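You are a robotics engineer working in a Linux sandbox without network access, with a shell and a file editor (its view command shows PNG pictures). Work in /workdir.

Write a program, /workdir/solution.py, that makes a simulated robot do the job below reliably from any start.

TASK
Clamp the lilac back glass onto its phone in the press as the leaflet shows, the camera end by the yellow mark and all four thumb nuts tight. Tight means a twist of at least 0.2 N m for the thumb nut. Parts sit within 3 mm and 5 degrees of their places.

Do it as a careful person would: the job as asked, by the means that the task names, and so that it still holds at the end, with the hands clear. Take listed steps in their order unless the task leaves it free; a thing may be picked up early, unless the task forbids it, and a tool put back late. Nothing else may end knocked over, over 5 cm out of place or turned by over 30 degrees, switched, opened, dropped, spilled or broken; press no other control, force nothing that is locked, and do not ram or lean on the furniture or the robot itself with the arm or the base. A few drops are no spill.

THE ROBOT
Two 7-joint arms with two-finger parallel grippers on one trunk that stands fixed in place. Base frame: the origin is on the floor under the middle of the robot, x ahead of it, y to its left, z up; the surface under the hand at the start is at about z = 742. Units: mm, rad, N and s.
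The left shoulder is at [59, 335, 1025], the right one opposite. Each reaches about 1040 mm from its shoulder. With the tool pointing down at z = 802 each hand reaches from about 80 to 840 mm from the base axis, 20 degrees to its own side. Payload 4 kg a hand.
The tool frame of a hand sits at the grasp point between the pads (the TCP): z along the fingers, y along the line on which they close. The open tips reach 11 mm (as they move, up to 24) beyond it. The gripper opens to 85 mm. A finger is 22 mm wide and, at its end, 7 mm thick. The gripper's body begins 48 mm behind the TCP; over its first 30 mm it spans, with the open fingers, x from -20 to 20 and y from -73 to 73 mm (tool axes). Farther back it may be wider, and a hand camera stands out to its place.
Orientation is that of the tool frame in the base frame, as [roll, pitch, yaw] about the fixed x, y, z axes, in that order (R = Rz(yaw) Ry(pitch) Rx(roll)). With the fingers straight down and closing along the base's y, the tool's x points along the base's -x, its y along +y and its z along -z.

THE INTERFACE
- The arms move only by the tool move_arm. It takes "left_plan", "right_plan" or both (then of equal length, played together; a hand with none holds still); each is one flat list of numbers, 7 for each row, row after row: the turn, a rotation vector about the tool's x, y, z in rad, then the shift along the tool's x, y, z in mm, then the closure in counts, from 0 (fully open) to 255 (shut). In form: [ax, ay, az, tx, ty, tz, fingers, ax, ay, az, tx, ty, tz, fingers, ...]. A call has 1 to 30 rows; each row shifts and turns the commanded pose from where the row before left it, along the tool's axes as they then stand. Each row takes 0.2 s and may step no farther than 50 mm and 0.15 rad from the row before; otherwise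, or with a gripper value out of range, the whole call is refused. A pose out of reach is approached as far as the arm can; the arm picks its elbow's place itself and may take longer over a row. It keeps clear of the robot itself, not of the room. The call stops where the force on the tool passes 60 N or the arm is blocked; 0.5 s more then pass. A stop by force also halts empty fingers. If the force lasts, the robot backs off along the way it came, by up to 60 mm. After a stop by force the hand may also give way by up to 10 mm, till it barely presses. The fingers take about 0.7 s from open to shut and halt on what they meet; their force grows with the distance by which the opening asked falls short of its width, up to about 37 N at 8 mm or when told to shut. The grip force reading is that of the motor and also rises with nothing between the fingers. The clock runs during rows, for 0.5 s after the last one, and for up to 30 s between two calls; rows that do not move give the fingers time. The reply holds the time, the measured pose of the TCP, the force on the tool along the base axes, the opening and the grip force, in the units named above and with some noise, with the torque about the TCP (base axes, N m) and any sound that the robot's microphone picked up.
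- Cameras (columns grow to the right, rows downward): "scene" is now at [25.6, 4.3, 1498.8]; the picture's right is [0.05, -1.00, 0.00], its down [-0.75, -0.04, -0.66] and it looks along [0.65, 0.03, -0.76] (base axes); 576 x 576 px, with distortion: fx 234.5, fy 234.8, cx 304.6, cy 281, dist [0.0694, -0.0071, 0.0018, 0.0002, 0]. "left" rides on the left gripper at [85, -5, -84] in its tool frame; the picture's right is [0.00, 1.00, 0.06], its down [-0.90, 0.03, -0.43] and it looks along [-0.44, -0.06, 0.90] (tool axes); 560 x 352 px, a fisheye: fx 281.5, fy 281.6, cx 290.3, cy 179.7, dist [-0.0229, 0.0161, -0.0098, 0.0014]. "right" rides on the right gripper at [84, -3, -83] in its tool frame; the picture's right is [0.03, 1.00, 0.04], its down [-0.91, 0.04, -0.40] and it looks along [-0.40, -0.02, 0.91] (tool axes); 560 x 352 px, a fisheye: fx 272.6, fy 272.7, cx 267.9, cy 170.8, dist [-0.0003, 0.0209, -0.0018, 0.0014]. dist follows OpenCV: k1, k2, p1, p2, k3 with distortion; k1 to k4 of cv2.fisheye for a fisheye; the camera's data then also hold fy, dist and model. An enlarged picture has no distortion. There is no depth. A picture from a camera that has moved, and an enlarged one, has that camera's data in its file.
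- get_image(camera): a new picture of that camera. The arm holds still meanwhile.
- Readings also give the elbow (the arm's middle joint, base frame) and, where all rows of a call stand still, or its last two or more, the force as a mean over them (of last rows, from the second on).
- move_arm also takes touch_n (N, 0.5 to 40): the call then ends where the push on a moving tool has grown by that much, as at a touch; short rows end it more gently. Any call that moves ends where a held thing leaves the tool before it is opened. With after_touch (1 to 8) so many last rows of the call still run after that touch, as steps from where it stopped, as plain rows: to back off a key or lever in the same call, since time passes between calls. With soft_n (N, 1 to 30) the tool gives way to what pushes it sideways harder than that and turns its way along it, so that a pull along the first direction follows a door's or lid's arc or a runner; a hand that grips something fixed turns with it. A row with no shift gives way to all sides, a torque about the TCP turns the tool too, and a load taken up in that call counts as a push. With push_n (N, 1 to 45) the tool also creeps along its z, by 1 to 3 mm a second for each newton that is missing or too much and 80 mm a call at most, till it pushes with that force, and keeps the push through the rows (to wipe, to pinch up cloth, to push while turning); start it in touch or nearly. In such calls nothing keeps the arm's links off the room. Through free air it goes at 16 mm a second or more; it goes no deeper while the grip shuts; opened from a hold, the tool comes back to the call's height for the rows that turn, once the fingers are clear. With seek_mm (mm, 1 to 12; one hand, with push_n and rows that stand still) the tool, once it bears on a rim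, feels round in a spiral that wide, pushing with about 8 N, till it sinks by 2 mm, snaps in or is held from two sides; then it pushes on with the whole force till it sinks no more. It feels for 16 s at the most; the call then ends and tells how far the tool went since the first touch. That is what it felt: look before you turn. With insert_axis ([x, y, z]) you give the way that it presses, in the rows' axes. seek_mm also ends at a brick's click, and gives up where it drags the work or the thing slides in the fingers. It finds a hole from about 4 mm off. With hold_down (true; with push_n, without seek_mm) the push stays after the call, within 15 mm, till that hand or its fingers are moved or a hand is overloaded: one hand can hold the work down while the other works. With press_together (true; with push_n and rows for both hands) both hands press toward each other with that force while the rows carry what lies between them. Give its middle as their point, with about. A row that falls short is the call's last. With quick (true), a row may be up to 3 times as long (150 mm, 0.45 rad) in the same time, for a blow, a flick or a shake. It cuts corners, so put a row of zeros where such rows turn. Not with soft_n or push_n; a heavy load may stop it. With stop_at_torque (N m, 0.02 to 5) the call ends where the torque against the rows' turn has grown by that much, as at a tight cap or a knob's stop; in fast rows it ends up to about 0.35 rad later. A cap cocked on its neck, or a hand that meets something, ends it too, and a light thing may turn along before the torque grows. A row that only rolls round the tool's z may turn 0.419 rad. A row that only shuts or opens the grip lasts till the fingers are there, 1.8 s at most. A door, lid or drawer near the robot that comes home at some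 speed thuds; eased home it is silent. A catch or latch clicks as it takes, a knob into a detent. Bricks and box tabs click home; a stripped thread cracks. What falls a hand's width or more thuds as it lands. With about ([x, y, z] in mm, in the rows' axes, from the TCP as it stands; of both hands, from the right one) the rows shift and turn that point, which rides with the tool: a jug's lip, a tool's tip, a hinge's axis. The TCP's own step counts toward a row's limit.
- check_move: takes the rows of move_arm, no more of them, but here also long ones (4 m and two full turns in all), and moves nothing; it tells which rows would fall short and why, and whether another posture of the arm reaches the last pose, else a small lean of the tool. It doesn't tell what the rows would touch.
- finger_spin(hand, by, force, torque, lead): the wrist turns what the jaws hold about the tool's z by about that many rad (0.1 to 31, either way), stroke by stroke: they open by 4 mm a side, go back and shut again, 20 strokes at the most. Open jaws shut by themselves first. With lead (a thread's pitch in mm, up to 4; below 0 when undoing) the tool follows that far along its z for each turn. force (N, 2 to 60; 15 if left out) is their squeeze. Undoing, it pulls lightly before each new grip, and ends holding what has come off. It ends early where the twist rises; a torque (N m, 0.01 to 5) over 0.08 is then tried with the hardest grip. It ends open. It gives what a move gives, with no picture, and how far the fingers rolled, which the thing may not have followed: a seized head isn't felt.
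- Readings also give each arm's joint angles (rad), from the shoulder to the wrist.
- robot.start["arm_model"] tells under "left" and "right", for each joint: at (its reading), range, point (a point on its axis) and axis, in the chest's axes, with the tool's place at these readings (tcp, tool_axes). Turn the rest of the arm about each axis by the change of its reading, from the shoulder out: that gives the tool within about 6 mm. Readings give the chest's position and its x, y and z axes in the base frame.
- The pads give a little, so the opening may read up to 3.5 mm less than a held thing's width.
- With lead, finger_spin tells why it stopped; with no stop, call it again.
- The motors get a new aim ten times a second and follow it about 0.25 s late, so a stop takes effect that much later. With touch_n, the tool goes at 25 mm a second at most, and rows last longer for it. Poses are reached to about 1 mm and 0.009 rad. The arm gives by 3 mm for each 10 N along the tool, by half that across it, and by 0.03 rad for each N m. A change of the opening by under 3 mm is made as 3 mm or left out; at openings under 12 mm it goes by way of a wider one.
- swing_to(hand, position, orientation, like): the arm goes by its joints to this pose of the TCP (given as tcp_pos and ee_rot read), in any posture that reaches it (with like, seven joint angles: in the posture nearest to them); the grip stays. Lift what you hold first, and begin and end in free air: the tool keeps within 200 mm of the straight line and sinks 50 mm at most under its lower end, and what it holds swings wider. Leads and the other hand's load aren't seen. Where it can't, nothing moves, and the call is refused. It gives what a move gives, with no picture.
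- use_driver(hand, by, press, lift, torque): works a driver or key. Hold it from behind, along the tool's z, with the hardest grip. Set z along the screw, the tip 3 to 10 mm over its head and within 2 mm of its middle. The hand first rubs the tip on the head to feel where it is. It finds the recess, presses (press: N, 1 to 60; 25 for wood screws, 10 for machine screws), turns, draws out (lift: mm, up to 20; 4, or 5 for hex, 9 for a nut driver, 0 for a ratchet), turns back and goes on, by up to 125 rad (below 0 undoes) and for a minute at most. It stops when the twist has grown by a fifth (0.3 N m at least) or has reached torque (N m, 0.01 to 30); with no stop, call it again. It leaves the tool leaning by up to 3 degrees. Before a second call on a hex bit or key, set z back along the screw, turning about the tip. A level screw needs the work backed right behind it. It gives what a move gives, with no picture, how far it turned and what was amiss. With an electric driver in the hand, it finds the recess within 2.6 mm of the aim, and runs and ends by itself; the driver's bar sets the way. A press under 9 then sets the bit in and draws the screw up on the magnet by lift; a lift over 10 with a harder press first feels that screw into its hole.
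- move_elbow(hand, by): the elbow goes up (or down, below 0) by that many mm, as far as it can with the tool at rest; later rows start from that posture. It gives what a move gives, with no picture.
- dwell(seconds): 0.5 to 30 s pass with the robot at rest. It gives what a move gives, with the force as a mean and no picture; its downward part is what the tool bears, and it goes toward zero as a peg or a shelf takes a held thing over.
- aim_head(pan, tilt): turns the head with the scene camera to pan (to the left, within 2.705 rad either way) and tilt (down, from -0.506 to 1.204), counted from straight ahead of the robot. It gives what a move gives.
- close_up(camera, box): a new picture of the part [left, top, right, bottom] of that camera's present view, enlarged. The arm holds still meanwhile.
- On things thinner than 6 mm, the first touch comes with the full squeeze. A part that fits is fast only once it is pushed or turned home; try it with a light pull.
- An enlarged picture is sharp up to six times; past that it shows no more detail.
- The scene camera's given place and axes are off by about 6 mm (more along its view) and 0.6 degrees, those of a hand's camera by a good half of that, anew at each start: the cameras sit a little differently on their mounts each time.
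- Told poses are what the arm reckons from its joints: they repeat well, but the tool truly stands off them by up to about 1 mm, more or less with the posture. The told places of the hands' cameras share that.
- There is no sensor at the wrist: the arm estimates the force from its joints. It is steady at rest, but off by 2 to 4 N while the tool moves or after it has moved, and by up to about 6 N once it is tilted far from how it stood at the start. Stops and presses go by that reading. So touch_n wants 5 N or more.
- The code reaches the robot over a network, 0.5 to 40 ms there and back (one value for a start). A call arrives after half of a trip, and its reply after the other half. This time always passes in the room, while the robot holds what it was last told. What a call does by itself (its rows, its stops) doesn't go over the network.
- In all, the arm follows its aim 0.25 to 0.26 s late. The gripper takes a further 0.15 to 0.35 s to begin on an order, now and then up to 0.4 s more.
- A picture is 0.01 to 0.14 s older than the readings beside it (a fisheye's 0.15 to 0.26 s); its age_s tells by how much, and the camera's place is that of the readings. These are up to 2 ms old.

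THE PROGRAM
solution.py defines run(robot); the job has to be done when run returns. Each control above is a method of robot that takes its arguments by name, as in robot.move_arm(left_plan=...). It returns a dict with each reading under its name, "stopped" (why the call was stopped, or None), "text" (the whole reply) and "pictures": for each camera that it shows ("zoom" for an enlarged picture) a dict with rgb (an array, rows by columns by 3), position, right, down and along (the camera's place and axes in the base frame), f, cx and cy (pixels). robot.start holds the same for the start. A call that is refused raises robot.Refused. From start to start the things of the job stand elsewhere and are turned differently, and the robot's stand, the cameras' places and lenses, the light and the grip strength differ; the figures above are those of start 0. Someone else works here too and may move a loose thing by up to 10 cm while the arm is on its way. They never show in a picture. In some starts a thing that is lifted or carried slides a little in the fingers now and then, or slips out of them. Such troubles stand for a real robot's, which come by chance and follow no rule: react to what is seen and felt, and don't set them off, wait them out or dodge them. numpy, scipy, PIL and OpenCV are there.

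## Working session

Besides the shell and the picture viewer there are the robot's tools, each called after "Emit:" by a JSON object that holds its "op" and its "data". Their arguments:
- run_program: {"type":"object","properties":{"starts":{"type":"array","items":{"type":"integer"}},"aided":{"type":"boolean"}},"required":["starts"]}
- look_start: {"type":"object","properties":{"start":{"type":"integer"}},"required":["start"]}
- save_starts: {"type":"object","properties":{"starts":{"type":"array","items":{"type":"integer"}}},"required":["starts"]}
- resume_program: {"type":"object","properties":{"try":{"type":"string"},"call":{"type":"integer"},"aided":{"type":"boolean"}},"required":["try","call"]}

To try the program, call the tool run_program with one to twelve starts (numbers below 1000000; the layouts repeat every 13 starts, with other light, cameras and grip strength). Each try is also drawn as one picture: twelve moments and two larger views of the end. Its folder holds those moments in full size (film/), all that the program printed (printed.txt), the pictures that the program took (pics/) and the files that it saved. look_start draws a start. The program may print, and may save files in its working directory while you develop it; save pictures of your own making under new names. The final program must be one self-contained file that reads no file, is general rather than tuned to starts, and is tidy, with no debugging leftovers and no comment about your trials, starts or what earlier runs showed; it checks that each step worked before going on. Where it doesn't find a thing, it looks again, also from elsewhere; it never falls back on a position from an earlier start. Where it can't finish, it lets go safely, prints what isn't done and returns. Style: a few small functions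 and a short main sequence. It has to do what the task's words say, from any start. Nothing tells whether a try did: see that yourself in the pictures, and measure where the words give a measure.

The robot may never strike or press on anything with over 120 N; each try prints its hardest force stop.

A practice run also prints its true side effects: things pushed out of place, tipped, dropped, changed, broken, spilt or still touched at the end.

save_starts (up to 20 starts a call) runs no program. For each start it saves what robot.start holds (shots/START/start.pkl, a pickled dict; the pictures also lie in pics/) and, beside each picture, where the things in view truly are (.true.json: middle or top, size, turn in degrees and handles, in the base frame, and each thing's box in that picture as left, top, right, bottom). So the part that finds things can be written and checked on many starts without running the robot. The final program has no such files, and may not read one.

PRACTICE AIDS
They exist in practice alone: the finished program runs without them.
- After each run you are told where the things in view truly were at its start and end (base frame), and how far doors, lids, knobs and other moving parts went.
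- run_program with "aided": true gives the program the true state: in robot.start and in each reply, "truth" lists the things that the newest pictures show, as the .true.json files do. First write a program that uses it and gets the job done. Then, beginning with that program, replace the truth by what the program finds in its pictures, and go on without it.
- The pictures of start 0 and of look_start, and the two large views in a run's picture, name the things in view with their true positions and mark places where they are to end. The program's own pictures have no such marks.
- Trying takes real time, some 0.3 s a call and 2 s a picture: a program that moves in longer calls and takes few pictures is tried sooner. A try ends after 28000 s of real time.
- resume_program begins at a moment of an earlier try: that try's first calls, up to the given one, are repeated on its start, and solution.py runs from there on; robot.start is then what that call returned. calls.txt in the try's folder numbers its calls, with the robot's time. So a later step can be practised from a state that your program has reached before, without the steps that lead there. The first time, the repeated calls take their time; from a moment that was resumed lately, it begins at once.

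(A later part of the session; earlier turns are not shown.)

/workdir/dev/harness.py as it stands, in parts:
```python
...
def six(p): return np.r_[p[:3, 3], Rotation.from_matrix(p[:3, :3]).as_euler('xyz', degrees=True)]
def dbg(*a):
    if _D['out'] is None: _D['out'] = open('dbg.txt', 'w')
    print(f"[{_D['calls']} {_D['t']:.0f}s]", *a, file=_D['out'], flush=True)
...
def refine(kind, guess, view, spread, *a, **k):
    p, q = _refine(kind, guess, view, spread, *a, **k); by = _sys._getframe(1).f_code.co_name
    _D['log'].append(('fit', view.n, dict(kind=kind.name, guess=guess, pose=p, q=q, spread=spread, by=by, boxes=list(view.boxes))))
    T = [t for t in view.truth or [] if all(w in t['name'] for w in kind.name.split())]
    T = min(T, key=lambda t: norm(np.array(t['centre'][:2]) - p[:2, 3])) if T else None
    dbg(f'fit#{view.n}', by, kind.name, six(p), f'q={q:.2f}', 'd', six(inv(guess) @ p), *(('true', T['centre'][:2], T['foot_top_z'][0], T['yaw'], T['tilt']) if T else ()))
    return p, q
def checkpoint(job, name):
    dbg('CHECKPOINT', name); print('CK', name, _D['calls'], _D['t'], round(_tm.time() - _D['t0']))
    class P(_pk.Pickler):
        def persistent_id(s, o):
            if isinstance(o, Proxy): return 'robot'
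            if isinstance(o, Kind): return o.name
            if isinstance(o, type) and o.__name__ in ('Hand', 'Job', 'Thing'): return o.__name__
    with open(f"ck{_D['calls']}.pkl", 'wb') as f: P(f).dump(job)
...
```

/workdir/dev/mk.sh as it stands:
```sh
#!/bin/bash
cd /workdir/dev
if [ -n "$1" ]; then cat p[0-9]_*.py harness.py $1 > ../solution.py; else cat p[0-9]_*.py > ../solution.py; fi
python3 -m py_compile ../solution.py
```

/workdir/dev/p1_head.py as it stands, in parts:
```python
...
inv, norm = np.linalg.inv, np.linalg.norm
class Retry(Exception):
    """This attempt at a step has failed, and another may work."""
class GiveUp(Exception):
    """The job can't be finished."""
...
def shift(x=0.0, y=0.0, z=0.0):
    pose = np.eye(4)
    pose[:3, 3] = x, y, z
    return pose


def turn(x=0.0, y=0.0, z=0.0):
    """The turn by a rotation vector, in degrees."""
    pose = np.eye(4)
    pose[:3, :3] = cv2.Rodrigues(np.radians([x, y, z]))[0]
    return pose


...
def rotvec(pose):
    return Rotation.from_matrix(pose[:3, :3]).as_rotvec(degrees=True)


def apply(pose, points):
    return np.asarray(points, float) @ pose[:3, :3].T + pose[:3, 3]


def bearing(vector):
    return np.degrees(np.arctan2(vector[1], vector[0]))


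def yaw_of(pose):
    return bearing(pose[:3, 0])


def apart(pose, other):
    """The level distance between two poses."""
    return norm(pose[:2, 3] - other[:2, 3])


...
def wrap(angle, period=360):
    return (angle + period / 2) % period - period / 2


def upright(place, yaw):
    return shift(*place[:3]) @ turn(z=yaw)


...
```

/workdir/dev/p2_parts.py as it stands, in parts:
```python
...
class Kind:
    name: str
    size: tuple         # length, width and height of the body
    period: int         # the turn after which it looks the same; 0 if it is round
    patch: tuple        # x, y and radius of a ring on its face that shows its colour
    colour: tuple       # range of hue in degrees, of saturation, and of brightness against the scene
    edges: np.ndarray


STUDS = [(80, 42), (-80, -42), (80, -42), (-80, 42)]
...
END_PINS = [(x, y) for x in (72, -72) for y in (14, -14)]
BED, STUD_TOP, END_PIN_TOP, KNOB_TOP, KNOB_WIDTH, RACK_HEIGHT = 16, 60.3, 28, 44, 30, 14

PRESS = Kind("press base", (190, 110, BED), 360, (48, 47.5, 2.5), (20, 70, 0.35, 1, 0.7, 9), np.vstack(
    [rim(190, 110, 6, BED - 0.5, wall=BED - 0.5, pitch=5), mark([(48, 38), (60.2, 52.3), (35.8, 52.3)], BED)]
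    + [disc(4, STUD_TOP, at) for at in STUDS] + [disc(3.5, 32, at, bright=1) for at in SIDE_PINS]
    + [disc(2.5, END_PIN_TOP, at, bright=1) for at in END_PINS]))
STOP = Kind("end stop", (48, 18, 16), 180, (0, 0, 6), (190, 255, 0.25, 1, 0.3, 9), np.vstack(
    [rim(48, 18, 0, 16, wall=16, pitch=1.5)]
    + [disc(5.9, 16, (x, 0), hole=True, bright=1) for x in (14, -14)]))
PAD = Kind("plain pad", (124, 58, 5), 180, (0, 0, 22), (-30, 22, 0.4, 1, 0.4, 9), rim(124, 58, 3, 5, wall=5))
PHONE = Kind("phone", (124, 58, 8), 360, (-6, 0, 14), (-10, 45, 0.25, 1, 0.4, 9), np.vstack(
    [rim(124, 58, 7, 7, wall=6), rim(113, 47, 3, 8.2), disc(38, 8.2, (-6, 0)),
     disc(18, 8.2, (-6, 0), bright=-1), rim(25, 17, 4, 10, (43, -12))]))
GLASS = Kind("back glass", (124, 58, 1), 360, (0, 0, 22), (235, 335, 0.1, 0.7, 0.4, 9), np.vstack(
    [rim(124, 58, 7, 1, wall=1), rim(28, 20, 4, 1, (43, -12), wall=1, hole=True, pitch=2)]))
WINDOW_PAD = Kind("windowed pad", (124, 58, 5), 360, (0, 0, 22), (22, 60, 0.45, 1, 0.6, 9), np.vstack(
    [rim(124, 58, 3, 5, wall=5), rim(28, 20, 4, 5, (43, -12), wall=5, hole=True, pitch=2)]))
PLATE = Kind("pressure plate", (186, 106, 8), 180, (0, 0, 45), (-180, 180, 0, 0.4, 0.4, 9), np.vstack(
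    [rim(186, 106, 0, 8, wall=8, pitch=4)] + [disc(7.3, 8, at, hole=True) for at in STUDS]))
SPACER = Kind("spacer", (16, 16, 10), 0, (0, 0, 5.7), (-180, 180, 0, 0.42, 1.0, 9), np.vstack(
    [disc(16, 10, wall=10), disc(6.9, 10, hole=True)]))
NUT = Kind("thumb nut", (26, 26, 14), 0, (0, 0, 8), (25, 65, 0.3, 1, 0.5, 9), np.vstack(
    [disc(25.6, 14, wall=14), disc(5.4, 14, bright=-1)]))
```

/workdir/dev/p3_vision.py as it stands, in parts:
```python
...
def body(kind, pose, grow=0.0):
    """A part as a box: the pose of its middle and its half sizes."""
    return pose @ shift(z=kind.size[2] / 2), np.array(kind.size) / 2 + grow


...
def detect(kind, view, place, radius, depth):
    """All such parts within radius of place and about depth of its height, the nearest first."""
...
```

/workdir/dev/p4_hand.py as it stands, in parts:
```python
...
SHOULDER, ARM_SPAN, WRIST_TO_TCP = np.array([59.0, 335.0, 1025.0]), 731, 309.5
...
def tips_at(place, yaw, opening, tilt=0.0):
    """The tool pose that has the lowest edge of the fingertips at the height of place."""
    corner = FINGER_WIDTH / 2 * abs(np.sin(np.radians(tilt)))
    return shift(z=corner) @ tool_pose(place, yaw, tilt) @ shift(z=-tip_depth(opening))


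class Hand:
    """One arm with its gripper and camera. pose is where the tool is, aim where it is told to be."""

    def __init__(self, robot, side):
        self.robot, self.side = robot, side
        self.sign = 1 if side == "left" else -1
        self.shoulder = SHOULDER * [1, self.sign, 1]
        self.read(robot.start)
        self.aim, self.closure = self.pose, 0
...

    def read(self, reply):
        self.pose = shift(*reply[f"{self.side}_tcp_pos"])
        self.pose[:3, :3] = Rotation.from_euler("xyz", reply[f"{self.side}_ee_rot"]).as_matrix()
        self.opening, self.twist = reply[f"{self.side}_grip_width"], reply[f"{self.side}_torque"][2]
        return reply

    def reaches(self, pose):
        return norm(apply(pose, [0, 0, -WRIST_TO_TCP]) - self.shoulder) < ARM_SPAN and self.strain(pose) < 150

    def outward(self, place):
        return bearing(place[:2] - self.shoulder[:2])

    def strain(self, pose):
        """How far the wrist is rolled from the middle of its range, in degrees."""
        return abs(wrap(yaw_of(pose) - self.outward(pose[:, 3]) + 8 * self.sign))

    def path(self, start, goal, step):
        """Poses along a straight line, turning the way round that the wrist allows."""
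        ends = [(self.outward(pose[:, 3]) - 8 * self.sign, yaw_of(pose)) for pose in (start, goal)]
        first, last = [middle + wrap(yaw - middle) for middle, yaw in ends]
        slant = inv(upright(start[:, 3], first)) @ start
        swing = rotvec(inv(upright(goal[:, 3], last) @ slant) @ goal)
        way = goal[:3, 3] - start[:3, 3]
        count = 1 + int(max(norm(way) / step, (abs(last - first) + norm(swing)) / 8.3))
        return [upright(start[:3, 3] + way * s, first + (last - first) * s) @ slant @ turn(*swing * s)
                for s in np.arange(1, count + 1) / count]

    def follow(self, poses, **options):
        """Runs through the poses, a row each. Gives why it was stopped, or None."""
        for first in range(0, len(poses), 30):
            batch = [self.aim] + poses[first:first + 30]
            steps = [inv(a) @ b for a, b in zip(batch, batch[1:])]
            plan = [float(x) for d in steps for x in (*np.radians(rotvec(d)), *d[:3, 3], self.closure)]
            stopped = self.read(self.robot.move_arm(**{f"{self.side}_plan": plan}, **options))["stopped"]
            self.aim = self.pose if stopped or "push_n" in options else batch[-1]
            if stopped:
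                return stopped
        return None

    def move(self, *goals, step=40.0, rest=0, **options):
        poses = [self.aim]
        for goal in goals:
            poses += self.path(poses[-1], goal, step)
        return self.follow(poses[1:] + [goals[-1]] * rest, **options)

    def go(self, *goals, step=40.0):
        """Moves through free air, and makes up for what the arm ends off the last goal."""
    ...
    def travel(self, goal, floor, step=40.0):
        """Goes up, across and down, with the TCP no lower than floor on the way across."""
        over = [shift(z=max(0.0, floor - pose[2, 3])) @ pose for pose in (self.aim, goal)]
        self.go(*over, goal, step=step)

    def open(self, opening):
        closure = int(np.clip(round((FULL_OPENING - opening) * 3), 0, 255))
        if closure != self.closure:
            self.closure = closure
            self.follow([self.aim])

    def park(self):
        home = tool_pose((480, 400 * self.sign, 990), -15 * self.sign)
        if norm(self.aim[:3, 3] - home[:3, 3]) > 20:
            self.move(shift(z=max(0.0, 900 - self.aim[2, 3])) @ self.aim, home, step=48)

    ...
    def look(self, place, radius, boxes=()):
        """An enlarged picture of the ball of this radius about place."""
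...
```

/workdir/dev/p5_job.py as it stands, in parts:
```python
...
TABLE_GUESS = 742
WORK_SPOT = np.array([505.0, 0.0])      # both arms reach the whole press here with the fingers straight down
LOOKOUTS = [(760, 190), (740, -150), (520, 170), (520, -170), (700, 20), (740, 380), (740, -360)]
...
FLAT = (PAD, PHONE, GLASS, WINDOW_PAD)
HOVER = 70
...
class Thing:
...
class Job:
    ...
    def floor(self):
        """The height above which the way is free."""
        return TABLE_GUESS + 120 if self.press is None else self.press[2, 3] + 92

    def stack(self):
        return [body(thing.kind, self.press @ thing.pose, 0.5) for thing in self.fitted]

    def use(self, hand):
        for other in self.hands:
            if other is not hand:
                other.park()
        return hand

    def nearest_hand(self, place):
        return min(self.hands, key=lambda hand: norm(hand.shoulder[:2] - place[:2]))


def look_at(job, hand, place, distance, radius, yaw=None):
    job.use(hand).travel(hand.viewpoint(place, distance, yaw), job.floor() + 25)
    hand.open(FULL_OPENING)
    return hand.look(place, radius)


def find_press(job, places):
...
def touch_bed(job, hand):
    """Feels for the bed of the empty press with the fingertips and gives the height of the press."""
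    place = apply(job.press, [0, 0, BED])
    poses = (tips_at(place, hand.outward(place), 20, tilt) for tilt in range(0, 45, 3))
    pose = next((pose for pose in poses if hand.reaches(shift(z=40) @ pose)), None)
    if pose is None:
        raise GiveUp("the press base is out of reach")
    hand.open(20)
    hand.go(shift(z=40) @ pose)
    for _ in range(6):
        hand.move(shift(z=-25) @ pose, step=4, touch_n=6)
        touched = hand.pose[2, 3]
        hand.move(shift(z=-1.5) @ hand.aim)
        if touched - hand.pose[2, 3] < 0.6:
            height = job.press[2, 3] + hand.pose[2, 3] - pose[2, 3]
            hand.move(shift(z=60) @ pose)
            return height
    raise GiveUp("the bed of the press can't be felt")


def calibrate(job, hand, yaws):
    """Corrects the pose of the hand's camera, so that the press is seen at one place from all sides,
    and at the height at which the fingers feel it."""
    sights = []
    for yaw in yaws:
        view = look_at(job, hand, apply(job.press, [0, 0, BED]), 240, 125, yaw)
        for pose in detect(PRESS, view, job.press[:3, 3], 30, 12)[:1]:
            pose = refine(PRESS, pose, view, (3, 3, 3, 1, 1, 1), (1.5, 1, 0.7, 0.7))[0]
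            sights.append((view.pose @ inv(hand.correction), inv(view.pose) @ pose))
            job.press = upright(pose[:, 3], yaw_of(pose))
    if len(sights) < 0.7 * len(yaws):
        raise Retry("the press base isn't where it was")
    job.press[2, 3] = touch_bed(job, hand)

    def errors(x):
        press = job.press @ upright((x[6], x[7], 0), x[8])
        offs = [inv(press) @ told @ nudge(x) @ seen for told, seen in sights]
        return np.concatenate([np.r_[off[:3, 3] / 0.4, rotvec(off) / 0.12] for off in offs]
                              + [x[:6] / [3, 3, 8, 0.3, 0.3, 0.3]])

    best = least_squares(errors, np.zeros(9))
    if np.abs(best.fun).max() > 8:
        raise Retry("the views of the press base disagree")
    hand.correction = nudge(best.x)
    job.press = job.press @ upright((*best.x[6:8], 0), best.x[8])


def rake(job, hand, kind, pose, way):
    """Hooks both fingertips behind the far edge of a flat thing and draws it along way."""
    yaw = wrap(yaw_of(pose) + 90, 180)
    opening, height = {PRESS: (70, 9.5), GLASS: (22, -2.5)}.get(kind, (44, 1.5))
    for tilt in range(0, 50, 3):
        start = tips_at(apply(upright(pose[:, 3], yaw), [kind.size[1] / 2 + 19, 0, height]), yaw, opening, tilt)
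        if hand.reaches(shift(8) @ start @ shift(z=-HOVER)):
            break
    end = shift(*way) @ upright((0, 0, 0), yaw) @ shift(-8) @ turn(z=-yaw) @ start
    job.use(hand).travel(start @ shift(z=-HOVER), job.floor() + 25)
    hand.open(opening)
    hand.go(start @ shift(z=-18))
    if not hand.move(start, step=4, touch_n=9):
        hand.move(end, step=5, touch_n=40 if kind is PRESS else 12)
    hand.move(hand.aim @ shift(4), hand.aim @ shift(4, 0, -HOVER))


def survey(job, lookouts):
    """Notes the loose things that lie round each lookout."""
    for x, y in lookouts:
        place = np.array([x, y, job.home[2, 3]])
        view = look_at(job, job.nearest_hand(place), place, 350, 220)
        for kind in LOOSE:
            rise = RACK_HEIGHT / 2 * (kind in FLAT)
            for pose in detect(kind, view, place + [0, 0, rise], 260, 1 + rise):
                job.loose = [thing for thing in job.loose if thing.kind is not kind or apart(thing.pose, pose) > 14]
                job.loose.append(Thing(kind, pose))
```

View /workdir/view/m.png

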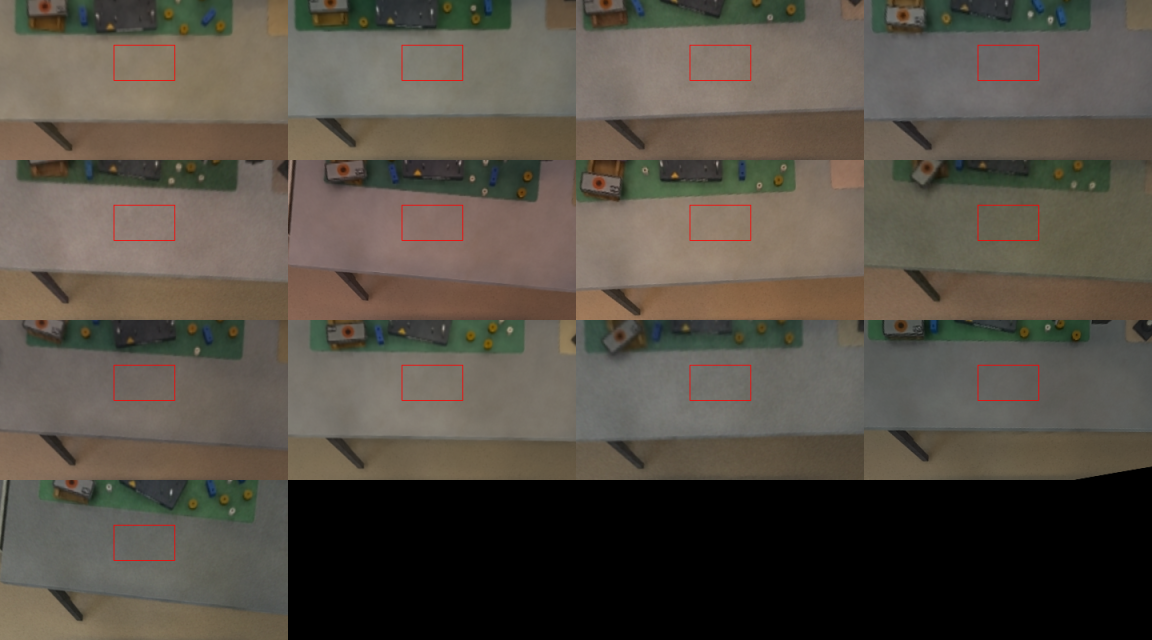

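```bash
cd /workdir/dev; cat > ed.py <<'E'
def sub(f,a,b,n=1):
    s=open('/workdir/dev/'+f).read();assert s.count(a)>=1,(f,a);assert n==0 or s.count(a)==n,(f,a,s.count(a));open('/workdir/dev/'+f,'w').write(s.replace(a,b))
def between(f,a,b,new):
    s=open('/workdir/dev/'+f).read();i=s.index(a);j=s.index(b,i+1) if b else len(s);open('/workdir/dev/'+f,'w').write(s[:i]+new+s[j:])
E
python3 - <<'E'
from ed import *
between('p4_hand.py','    def read(self','    def go(','''    def read(self, reply):
        self.pose = shift(*reply[f"{self.side}_tcp_pos"])
        self.pose[:3, :3] = Rotation.from_euler("xyz", reply[f"{self.side}_ee_rot"]).as_matrix()
        self.opening, self.twist = reply[f"{self.side}_grip_width"], reply[f"{self.side}_torque"][2]
        self.wrist = -self.sign * np.degrees(reply[f"{self.side}_joint angles"][6])
        return reply

    def outward(self, place):
        return bearing(place[:2] - self.shoulder[:2])

    def roll(self, pose):
        """About how far the wrist is rolled from the middle of its range at this pose, in degrees."""
        return wrap(yaw_of(pose) - self.outward(pose[:, 3]))

    def reaches(self, pose):
        return norm(apply(pose, [0, 0, -WRIST_TO_TCP]) - self.shoulder) < ARM_SPAN and abs(self.roll(pose)) < 160

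    def path(self, goals, step):
        """Poses along straight lines through the goals, turning the way round that the wrist allows."""
        poses, roll = [self.aim], self.wrist + wrap(self.roll(self.aim) - self.wrist)
        for goal in goals:
            start = poses[-1]
            spin = wrap(yaw_of(goal) - yaw_of(start))
            roll += spin + self.outward(start[:, 3]) - self.outward(goal[:, 3])
            if abs(roll) > 180 and abs(spin) > 10:
                spin, roll = spin + wrap(roll) - roll, wrap(roll)
            slant = inv(upright(start[:, 3], yaw_of(start))) @ start
            swing = rotvec(inv(upright(goal[:, 3], yaw_of(goal)) @ slant) @ goal)
            way = goal[:3, 3] - start[:3, 3]
            count = int(np.ceil(max(norm(way) / step, (abs(spin) + norm(swing)) / 8.4) - 1e-6))
            poses += [upright(start[:3, 3] + way * s, yaw_of(start) + spin * s) @ slant @ turn(*swing * s)
                      for s in np.arange(1, count + 1) / max(count, 1)]
        return poses[1:] or [goals[-1]]

    def move(self, *goals, step=45.0, rest=0, **options):
        return follow({self: self.path(goals, step) + [goals[-1]] * rest}, **options)

''')
sub('p4_hand.py','class Hand:','''def follow(paths, **options):
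    """Runs one or both hands through their poses, a row each. Gives why it was stopped, or None."""
    for first in range(0, max(map(len, paths.values())), 30):
        plans = {}
        for hand, poses in paths.items():
            batch = [hand.aim] + poses[first:first + 30]
            steps, hand.aim = [inv(a) @ b for a, b in zip(batch, batch[1:])], batch[-1]
            plans[f"{hand.side}_plan"] = [float(x) for step in steps
                                          for x in (*np.radians(rotvec(step)), *step[:3, 3], hand.closure)]
        reply = hand.robot.move_arm(**plans, **options)
        for hand in paths:
            hand.read(reply)
            if reply["stopped"] or "push_n" in options or "out of reach" in reply["text"]:
                hand.aim = hand.pose
        if reply["stopped"]:
            return reply["stopped"]
    return None


class Hand:''')
sub('p4_hand.py','self.follow([self.aim])','follow({self: [self.aim]})')
sub('p4_hand.py','step=40.0','step=45.0',0)
sub('p4_hand.py','home, step=48)','home)')
# parts: grips
sub('p2_parts.py','''    edges: np.ndarray
''','''    edges: np.ndarray
''')
s=open('p2_parts.py').read().rstrip('\n')+'''

# How each part is held: its width between the fingers, the height of the fingertips over its
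# underside, and by how much the opening asked falls short of the width.
GRIPS = {STOP: (18, 3, 8), PAD: (58, 0.8, 4), PHONE: (58, 1.2, 8), GLASS: (58, -2, 3), WINDOW_PAD: (58, 0.8, 4),
         PLATE: (KNOB_WIDTH, 22, 30), SPACER: (16, 2, 8), NUT: (26, 2, 8)}


'''
open('p2_parts.py','w').write(s)
sub('p5_job.py','WORK_SPOT = np.array([505.0, 0.0])      #','WORK_SPOT = (495, 0)     #')
between('p5_job.py','def rake(','def survey(','''def draw_press(job):
    """Takes the empty press by its two nearest studs and slides it to the work spot."""
    centre, yaw = job.press[:3, 3], wrap(yaw_of(job.press) + 90, 180)
    holds = {hand: tips_at((-STUDS[0][1], STUDS[0][0] * hand.sign, BED + 21), 90 * hand.sign, 6, -8)
             for hand in job.hands}
    for hand in sorted(job.hands, key=lambda hand: apart(hand.aim, job.press)):
        start = upright(centre, yaw) @ holds[hand]
        hand.travel(shift(z=50) @ start, job.floor() + 25)
        hand.open(26)
        if hand.move(start, step=5, touch_n=9):
            hand.move(shift(z=4) @ hand.aim)
    for hand in job.hands:
        hand.open(0)
    way = np.r_[WORK_SPOT - centre[:2], 0]
    shares = np.linspace(0, 1, 3 + int(norm(way) / 8))[1:]
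    follow({hand: [upright(centre + way * [s, s * s, 0], yaw * (1 - s * s)) @ hold for s in shares]
            for hand, hold in holds.items()})
    for hand in job.hands:
        hand.open(26)
    follow({hand: [shift(z=z) @ hand.aim for z in (30, 60, 90)] for hand in job.hands})


def set_up(job):
    """Finds the press, draws it within easy reach of both arms and calibrates their cameras on it."""
    find_press(job, LOOKOUTS[4:5] + LOOKOUTS)
    job.home = job.press
    for _ in range(3):
        if norm(job.press[:2, 3] - WORK_SPOT) > 22:
            draw_press(job)
            find_press(job, [WORK_SPOT] + LOOKOUTS)
    for hand in sorted(job.hands, key=lambda hand: apart(hand.aim, job.press)):
        calibrate(job, hand)
    job.home[2, 3] = job.press[2, 3] + MAT


''')
sub('p5_job.py','def calibrate(job, hand, yaws):','def calibrate(job, hand):')
sub('p5_job.py','''    for yaw in yaws:
        view = look_at(job, hand, apply(job.press, [0, 0, BED]), 240, 125, yaw)''','''    for yaw in (0, 90, -90, -170):
        view = look_at(job, hand, apply(job.press, [0, 0, BED]), 220, 125, yaw * hand.sign)''')
sub('p5_job.py','len(sights) < 0.7 * len(yaws)','len(sights) < 3')
between('p5_job.py','    place = apply(job.press, [0, 0, BED])\n    poses','    hand.open(20)','    pose = tips_at(apply(job.press, [0, 0, BED]), -90 * hand.sign, 20)\n')
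sub('p5_job.py','hand.go(shift(z=40) @ pose)','hand.travel(shift(z=25) @ pose, job.floor() + 10)')
sub('p5_job.py','hand.move(shift(z=60) @ pose)','hand.move(shift(z=80) @ pose)')
sub('p2_parts.py','KNOB_WIDTH, RACK_HEIGHT = 16, 60.3, 28, 44, 30, 14','KNOB_WIDTH, RACK_HEIGHT, MAT = 16, 60.3, 28, 44, 30, 14, 2')
E
cat > p6_pick.py <<'E'
def room(job, points, without=None):
    """The distance of each of these points, seen from above, from the nearest thing on the bench."""
    things = [thing for thing in job.loose if thing is not without] + [Thing(PRESS, job.press)]
    things += [Thing(PHONE, pose) for pose in job.vacated if on_rack(job, pose)]
    gaps = [np.abs(apply(inv(thing.pose), points)[:, :2]) - np.array(thing.kind.size[:2]) / 2 for thing in things]
    return norm(np.maximum(gaps, 0), axis=2).min(axis=0)


def on_rack(job, pose):
    return pose[2, 3] > job.home[2, 3] + RACK_HEIGHT / 2


def best_grasp(job, thing, seat, tilt=0):
    """The cost, hand and tool pose of the best grasp that also reaches the seat, or None."""
    width, tips, _ = GRIPS[thing.kind]
    offsets = (90, 270) if thing.kind is PLATE else (0, 180) if thing.kind.period else range(0, 360, 15)
    fingers = [(x, y * (width / 2 + out), 0) for x in (-11, 0, 11) for y in (1, -1) for out in (5, 14)]
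    options = []
    for hand in job.hands:
        for offset in offsets:
            grasp = tips_at(thing.pose[:3, 3] + [0, 0, tips], yaw_of(thing.pose) + offset, width, tilt)
            if hand.reaches(grasp) and hand.reaches(grasp @ shift(z=-HOVER)):
                grip = inv(grasp) @ thing.pose
                end = job.press @ seat_for(job, hand, thing.kind, grip, seat) @ inv(grip)
                crowded = max(0.0, 14 - room(job, apply(grasp, fingers), thing).min())
                rolls = hand.roll(grasp), hand.roll(end)
                if hand.reaches(shift(z=HOVER) @ end):
                    options.append((np.abs(rolls).max() + 0.2 * np.ptp(rolls) + 15 * crowded, hand, grasp))
    return min(options, key=lambda option: option[0], default=None)


def seat_for(job, hand, kind, grip, seat):
    """Of the equivalent ways in which the part fits its seat, the easiest on the wrist."""
    seats = [seat @ turn(z=angle) for angle in range(0, 360, kind.period or 15)]
    return min(seats, key=lambda seat: abs(hand.roll(job.press @ seat @ inv(grip))))


def rake(job, thing):
    """Hooks both fingertips behind the far edge of a flat part and draws it toward a vacated place."""
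    hand, yaw = job.nearest_hand(thing.pose[:, 3]), wrap(yaw_of(thing.pose) + 90, 180)
    free = [pose for pose in [job.home] + job.vacated if on_rack(job, pose) == on_rack(job, thing.pose)]
    way = min([pose[:2, 3] for pose in free], key=lambda place: place[0], default=hand.shoulder[:2]) - thing.pose[:2, 3]
    way *= next((d for d in range(20, 200, 5) if norm(thing.pose[:2, 3] + d * way / norm(way) - hand.shoulder[:2])
                 < ARM_SPAN - 35), 200) / norm(way)
    opening, tips = (22, -4) if thing.kind is GLASS else (44, 0.8)
    behind = apply(upright(thing.pose[:, 3], yaw), [thing.kind.size[1] / 2 + 17, 0, tips])
    for tilt in range(0, 55, 3):
        start = tips_at(behind, yaw, opening, tilt)
        if hand.reaches(shift(4) @ start) and hand.reaches(shift(4) @ start @ shift(z=-HOVER)):
            break
    job.use(hand).travel(start @ shift(z=-HOVER), job.floor())
    hand.open(opening)
    hand.go(start @ shift(z=-15))
    if not hand.move(start, step=3, touch_n=8):
        hand.move(shift(*way) @ start, step=5, touch_n=15)
        thing.pose = shift(*(hand.aim - start)[:2, 3]) @ thing.pose
    hand.move(hand.aim @ shift(4), hand.aim @ shift(4, 0, -HOVER))


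def grasp_thing(job, thing, hand, grasp):
    """Looks at the thing from just above the grasp, takes it and lifts it. Gives its pose in the tool."""
    kind, (width, _, squeeze) = thing.kind, GRIPS[thing.kind]
    job.use(hand).travel(grasp @ shift(z=-HOVER), job.floor() + 10)
    hand.open(width + (14 if kind.size[0] > 100 else 9))
    view = hand.look(thing.pose[:, 3], kind.size[0] / 2 + 30)
    found = detect(kind, view, thing.pose[:3, 3], 25, 3 if kind.size[0] > 100 else 0.7)
    if not found:
        job.loose.remove(thing)
        raise Retry(f"the {kind.name} is no longer where it was")
    spin = wrap(yaw_of(found[0]) - yaw_of(thing.pose), 180) if kind.period else 0
    grasp = upright(found[0][:, 3], spin) @ shift(*-thing.pose[:3, 3]) @ grasp
    thing.pose = found[0]
    hand.go(grasp @ shift(z=-(30 if kind is PLATE else kind.size[2] + 6)))
    if hand.move(grasp, step=5, touch_n=9) and hand.pose[2, 3] > grasp[2, 3] + 1.5:
        raise Retry(f"the fingers met something on their way to the {kind.name}")
    grip = inv(hand.pose) @ thing.pose
    hand.open(width - squeeze)
    if abs(hand.opening - width + 1) > 3.5:
        raise Retry(f"the {kind.name} isn't between the fingers")
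    job.loose.remove(thing)
    job.vacated += [thing.pose] * (kind in FLAT)
    hand.move(hand.aim @ shift(z=-0.1), shift(z=4) @ hand.aim, shift(z=4) @ hand.aim @ shift(z=-26), step=13)
    return shift(y=-grip[1, 3]) @ grip


def set_down(job, hand, kind, grip):
    """Puts what the hand holds on a free place of the mat within easy reach."""
    spots = np.array([apply(job.home, (x, y, 0)) for x in range(-90, 91, 15) for y in range(-30, 31, 15)])
    beyond = np.maximum(0, norm(spots[:, :2] - hand.shoulder[:2], axis=1) - (ARM_SPAN - 35))
    outline = kind.edges[:, :3] @ job.home[:3, :3].T
    gaps = np.array([min(25, room(job, spot + outline).min()) for spot in spots])
    spot = upright(spots[np.argmax(gaps - beyond)], yaw_of(job.home))
    rest = job.press @ seat_for(job, hand, kind, grip, inv(job.press) @ spot)
    hand.travel(shift(z=8) @ rest @ inv(grip), hand.aim[2, 3], step=25)
    hand.move(shift(z=-1.5) @ rest @ inv(grip), step=3, touch_n=10)
    hand.open(GRIPS[kind][0] + 12)
    hand.move(hand.aim @ shift(z=-HOVER))
    job.loose.append(Thing(kind, rest))


def pick(job, kind, seat):
    """Picks up a part of this kind with the fingers straight down, first bringing it nearer if it lies
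    beyond that reach. Gives the hand and the part's pose in its tool."""
    for _ in range(4):
        for lookout in LOOKOUTS:
            if not any(thing.kind is kind for thing in job.loose):
                survey(job, [lookout])
        things = [thing for thing in job.loose if thing.kind is kind]
        if not things:
            raise GiveUp(f"no {kind.name} is to be seen")
        for tilt in range(0, 1 if kind in FLAT else 50, 4):
            options = [(*option, thing) for thing in things if (option := best_grasp(job, thing, seat, tilt))]
            if options:
                _, hand, grasp, thing = min(options, key=lambda option: option[0])
                grip = grasp_thing(job, thing, hand, grasp)
                if not tilt:
                    return hand, grip
                set_down(job, hand, kind, grip)
                break
        else:
            rake(job, things[0])
    raise Retry(f"the {kind.name} stays out of reach")


def measure_grip(hand, kind, grip):
    """The pose of the held part in the tool, from a picture."""
    pose = hand.pose @ grip
    view = hand.look(apply(pose, [0, 0, kind.size[2] / 2]), 0.6 * kind.size[0] + 14)
    pose, score = refine(kind, pose, view, (3, 3, 0.7, 1, 1, 2 * bool(kind.period)))
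    return inv(hand.pose) @ pose


def measure_press(job, hand, boxes=()):
    view = hand.look(apply(job.press, [0, 0, 35]), 125, job.stack() + list(boxes))
    pose, score = refine(PRESS, job.press, view, (2, 2, 0.3, 0, 0, 1))
    if score > 0.55:
        job.press = pose
    return view


def put(job, hand, kind, grip, seat):
    """Carries the held part over its seat, lines the two up by sight and lowers it."""
    seat = seat_for(job, hand, kind, grip, seat)
    entry = (END_PIN_TOP if kind is STOP else 32 if kind in FLAT else STUD_TOP) - seat[2, 3]

    def over(height):
        return shift(z=height) @ job.press @ seat @ inv(grip)

    clear = (88 if kind in (SPACER, NUT) else 70) - seat[2, 3]
    hand.travel(over(clear) @ shift(-40 if kind.size[0] > 100 else -15), over(clear)[2, 3], step=30)
    grip = measure_grip(hand, kind, grip)
    measure_press(job, hand, [body(kind, hand.pose @ grip, 1)])
    hand.go(over(clear), over(entry + 3), step=20)
    grip = measure_grip(hand, kind, grip)
    hand.go(over(entry + 3))
    hand.move(over({GLASS: 2.5, NUT: entry - 1}.get(kind, -0.7)), step=2.5, touch_n=10)
    dbg("SEAT", six(inv(job.press @ seat) @ hand.pose @ grip))
    if kind is NUT:
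        return
    hand.open(GRIPS[kind][0] + 8)
    hand.go(over(clear) @ shift(-15))
    view = hand.look(apply(job.press @ seat, [0, 0, kind.size[2]]), 0.6 * kind.size[0] + 14)
    pose, score = refine(kind, job.press @ seat, view, (2, 2, 1, 1, 1, 2 * bool(kind.period)))
    job.fitted.append(Thing(kind, seat))


STEPS = ([(STOP, upright((x, 0, BED), 90)) for x in (72, -72)]
         + [(PAD, shift(z=BED)), (PHONE, shift(z=21)), (GLASS, shift(z=29.2)), (WINDOW_PAD, shift(z=30.2)),
            (PLATE, shift(z=35.2))]
         + [(SPACER, shift(*stud, 43.2)) for stud in STUDS] + [(NUT, shift(*stud, 53.2)) for stud in STUDS])


E
cat > e4.py <<'E'
def dev(robot):
    job=Job([Hand(robot,s) for s in('left','right')])
    set_up(job)
    for h in job.hands: dbg('CAL',six(h.correction),six(job.press))
    survey(job,LOOKOUTS[:2])
    for t in job.loose: dbg('LOOSE',t.kind.name,six(t.pose))
    checkpoint(job,'surveyed %d'%len(job.loose))
    for kind,seat in STEPS[:12]:
        hand,grip=pick(job,kind,seat);put(job,hand,kind,grip,seat);checkpoint(job,kind.name)
E
./mk.sh e4.py
```

```text
(no output)
```

Emit:
{"op": "run_program", "data": {"starts": [0], "aided": true}}

```text
start 0: the program ran to its end; ended at 182 s after 93 calls; force stops 0; side effects: none; picture: runs/010_start0/film.png
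truly, at the start (base frame, mm): press base middle [658.0, 58.0, 774.0], turned -87.0 degrees; plain silicone pad middle [849.0, 109.0, 747.0], turned -103.0 degrees; freshly glued phone middle [666.0, 295.0, 763.0], turned 93.0 degrees; lilac back glass middle [754.0, 295.0, 759.0], turned 75.0 degrees; windowed silicone pad middle [852.0, 288.0, 761.0], turned 95.0 degrees; pressure plate middle [825.0, -114.0, 766.0], turned -79.0 degrees; end stop middle [646.0, 187.0, 752.0], turned -83.0 degrees; end stop middle [642.0, -199.0, 752.0], turned -131.0 degrees; nylon spacer middle [699.0, -105.0, 749.0], turned -90.0 degrees; nylon spacer middle [737.0, -137.0, 749.0], turned -109.0 degrees; nylon spacer middle [727.0, -215.0, 749.0], turned -104.0 degrees; nylon spacer middle [748.0, 180.0, 749.0], turned -91.0 degrees; thumb nut middle [604.0, -123.0, 751.0], turned -88.0 degrees; thumb nut middle [712.0, -181.0, 751.0], turned -116.0 degrees; thumb nut middle [612.0, -235.0, 751.0], turned -99.0 degrees; thumb nut middle [650.0, -76.0, 751.0], turned -123.0 degrees
truly, at the end (base frame, mm): press base middle [495.0, 5.0, 772.0], turned -88.0 degrees; plain silicone pad middle [849.0, 109.0, 747.0], turned -103.0 degrees; freshly glued phone middle [666.0, 295.0, 763.0], turned 93.0 degrees; lilac back glass middle [754.0, 295.0, 759.0], turned 75.0 degrees; windowed silicone pad middle [852.0, 288.0, 761.0], turned 95.0 degrees; pressure plate middle [825.0, -114.0, 766.0], turned -79.0 degrees; end stop middle [493.0, 76.0, 766.0], turned -89.0 degrees; end stop middle [687.0, -245.0, 752.0], turned -134.0 degrees; nylon spacer middle [699.0, -105.0, 749.0], turned -90.0 degrees; nylon spacer middle [737.0, -137.0, 749.0], turned -109.0 degrees; nylon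 spacer middle [727.0, -215.0, 749.0], turned -104.0 degrees; nylon spacer middle [748.0, 180.0, 749.0], turned -91.0 degrees; thumb nut middle [604.0, -123.0, 751.0], turned -88.0 degrees; thumb nut middle [712.0, -181.0, 751.0], turned -116.0 degrees; thumb nut middle [612.0, -235.0, 751.0], turned -99.0 degrees; thumb nut middle [650.0, -76.0, 751.0], turned -123.0 degrees
CK surveyed 17 64 140.3 125
CK end stop 85 169.6 151
Traceback (most recent call last):
  File "solution.py", line 854, in run
    try: dev(Proxy(robot))
         ~~~^^^^^^^^^^^^^^
  File "solution.py", line 865, in dev
    hand,grip=pick(job,kind,seat);put(job,hand,kind,grip,seat);checkpoint(job,kind.name)
              ~~~~^^^^^^^^^^^^^^^
  File "solution.py", line 744, in pick
    grip = grasp_thing(job, thing, hand, grasp)
  File "solution.py", line 708, in grasp_thing
    raise Retry(f"the {kind.name} isn't between the fingers")
<run_path>.Retry: the end stop isn't between the fingers

real 160
```

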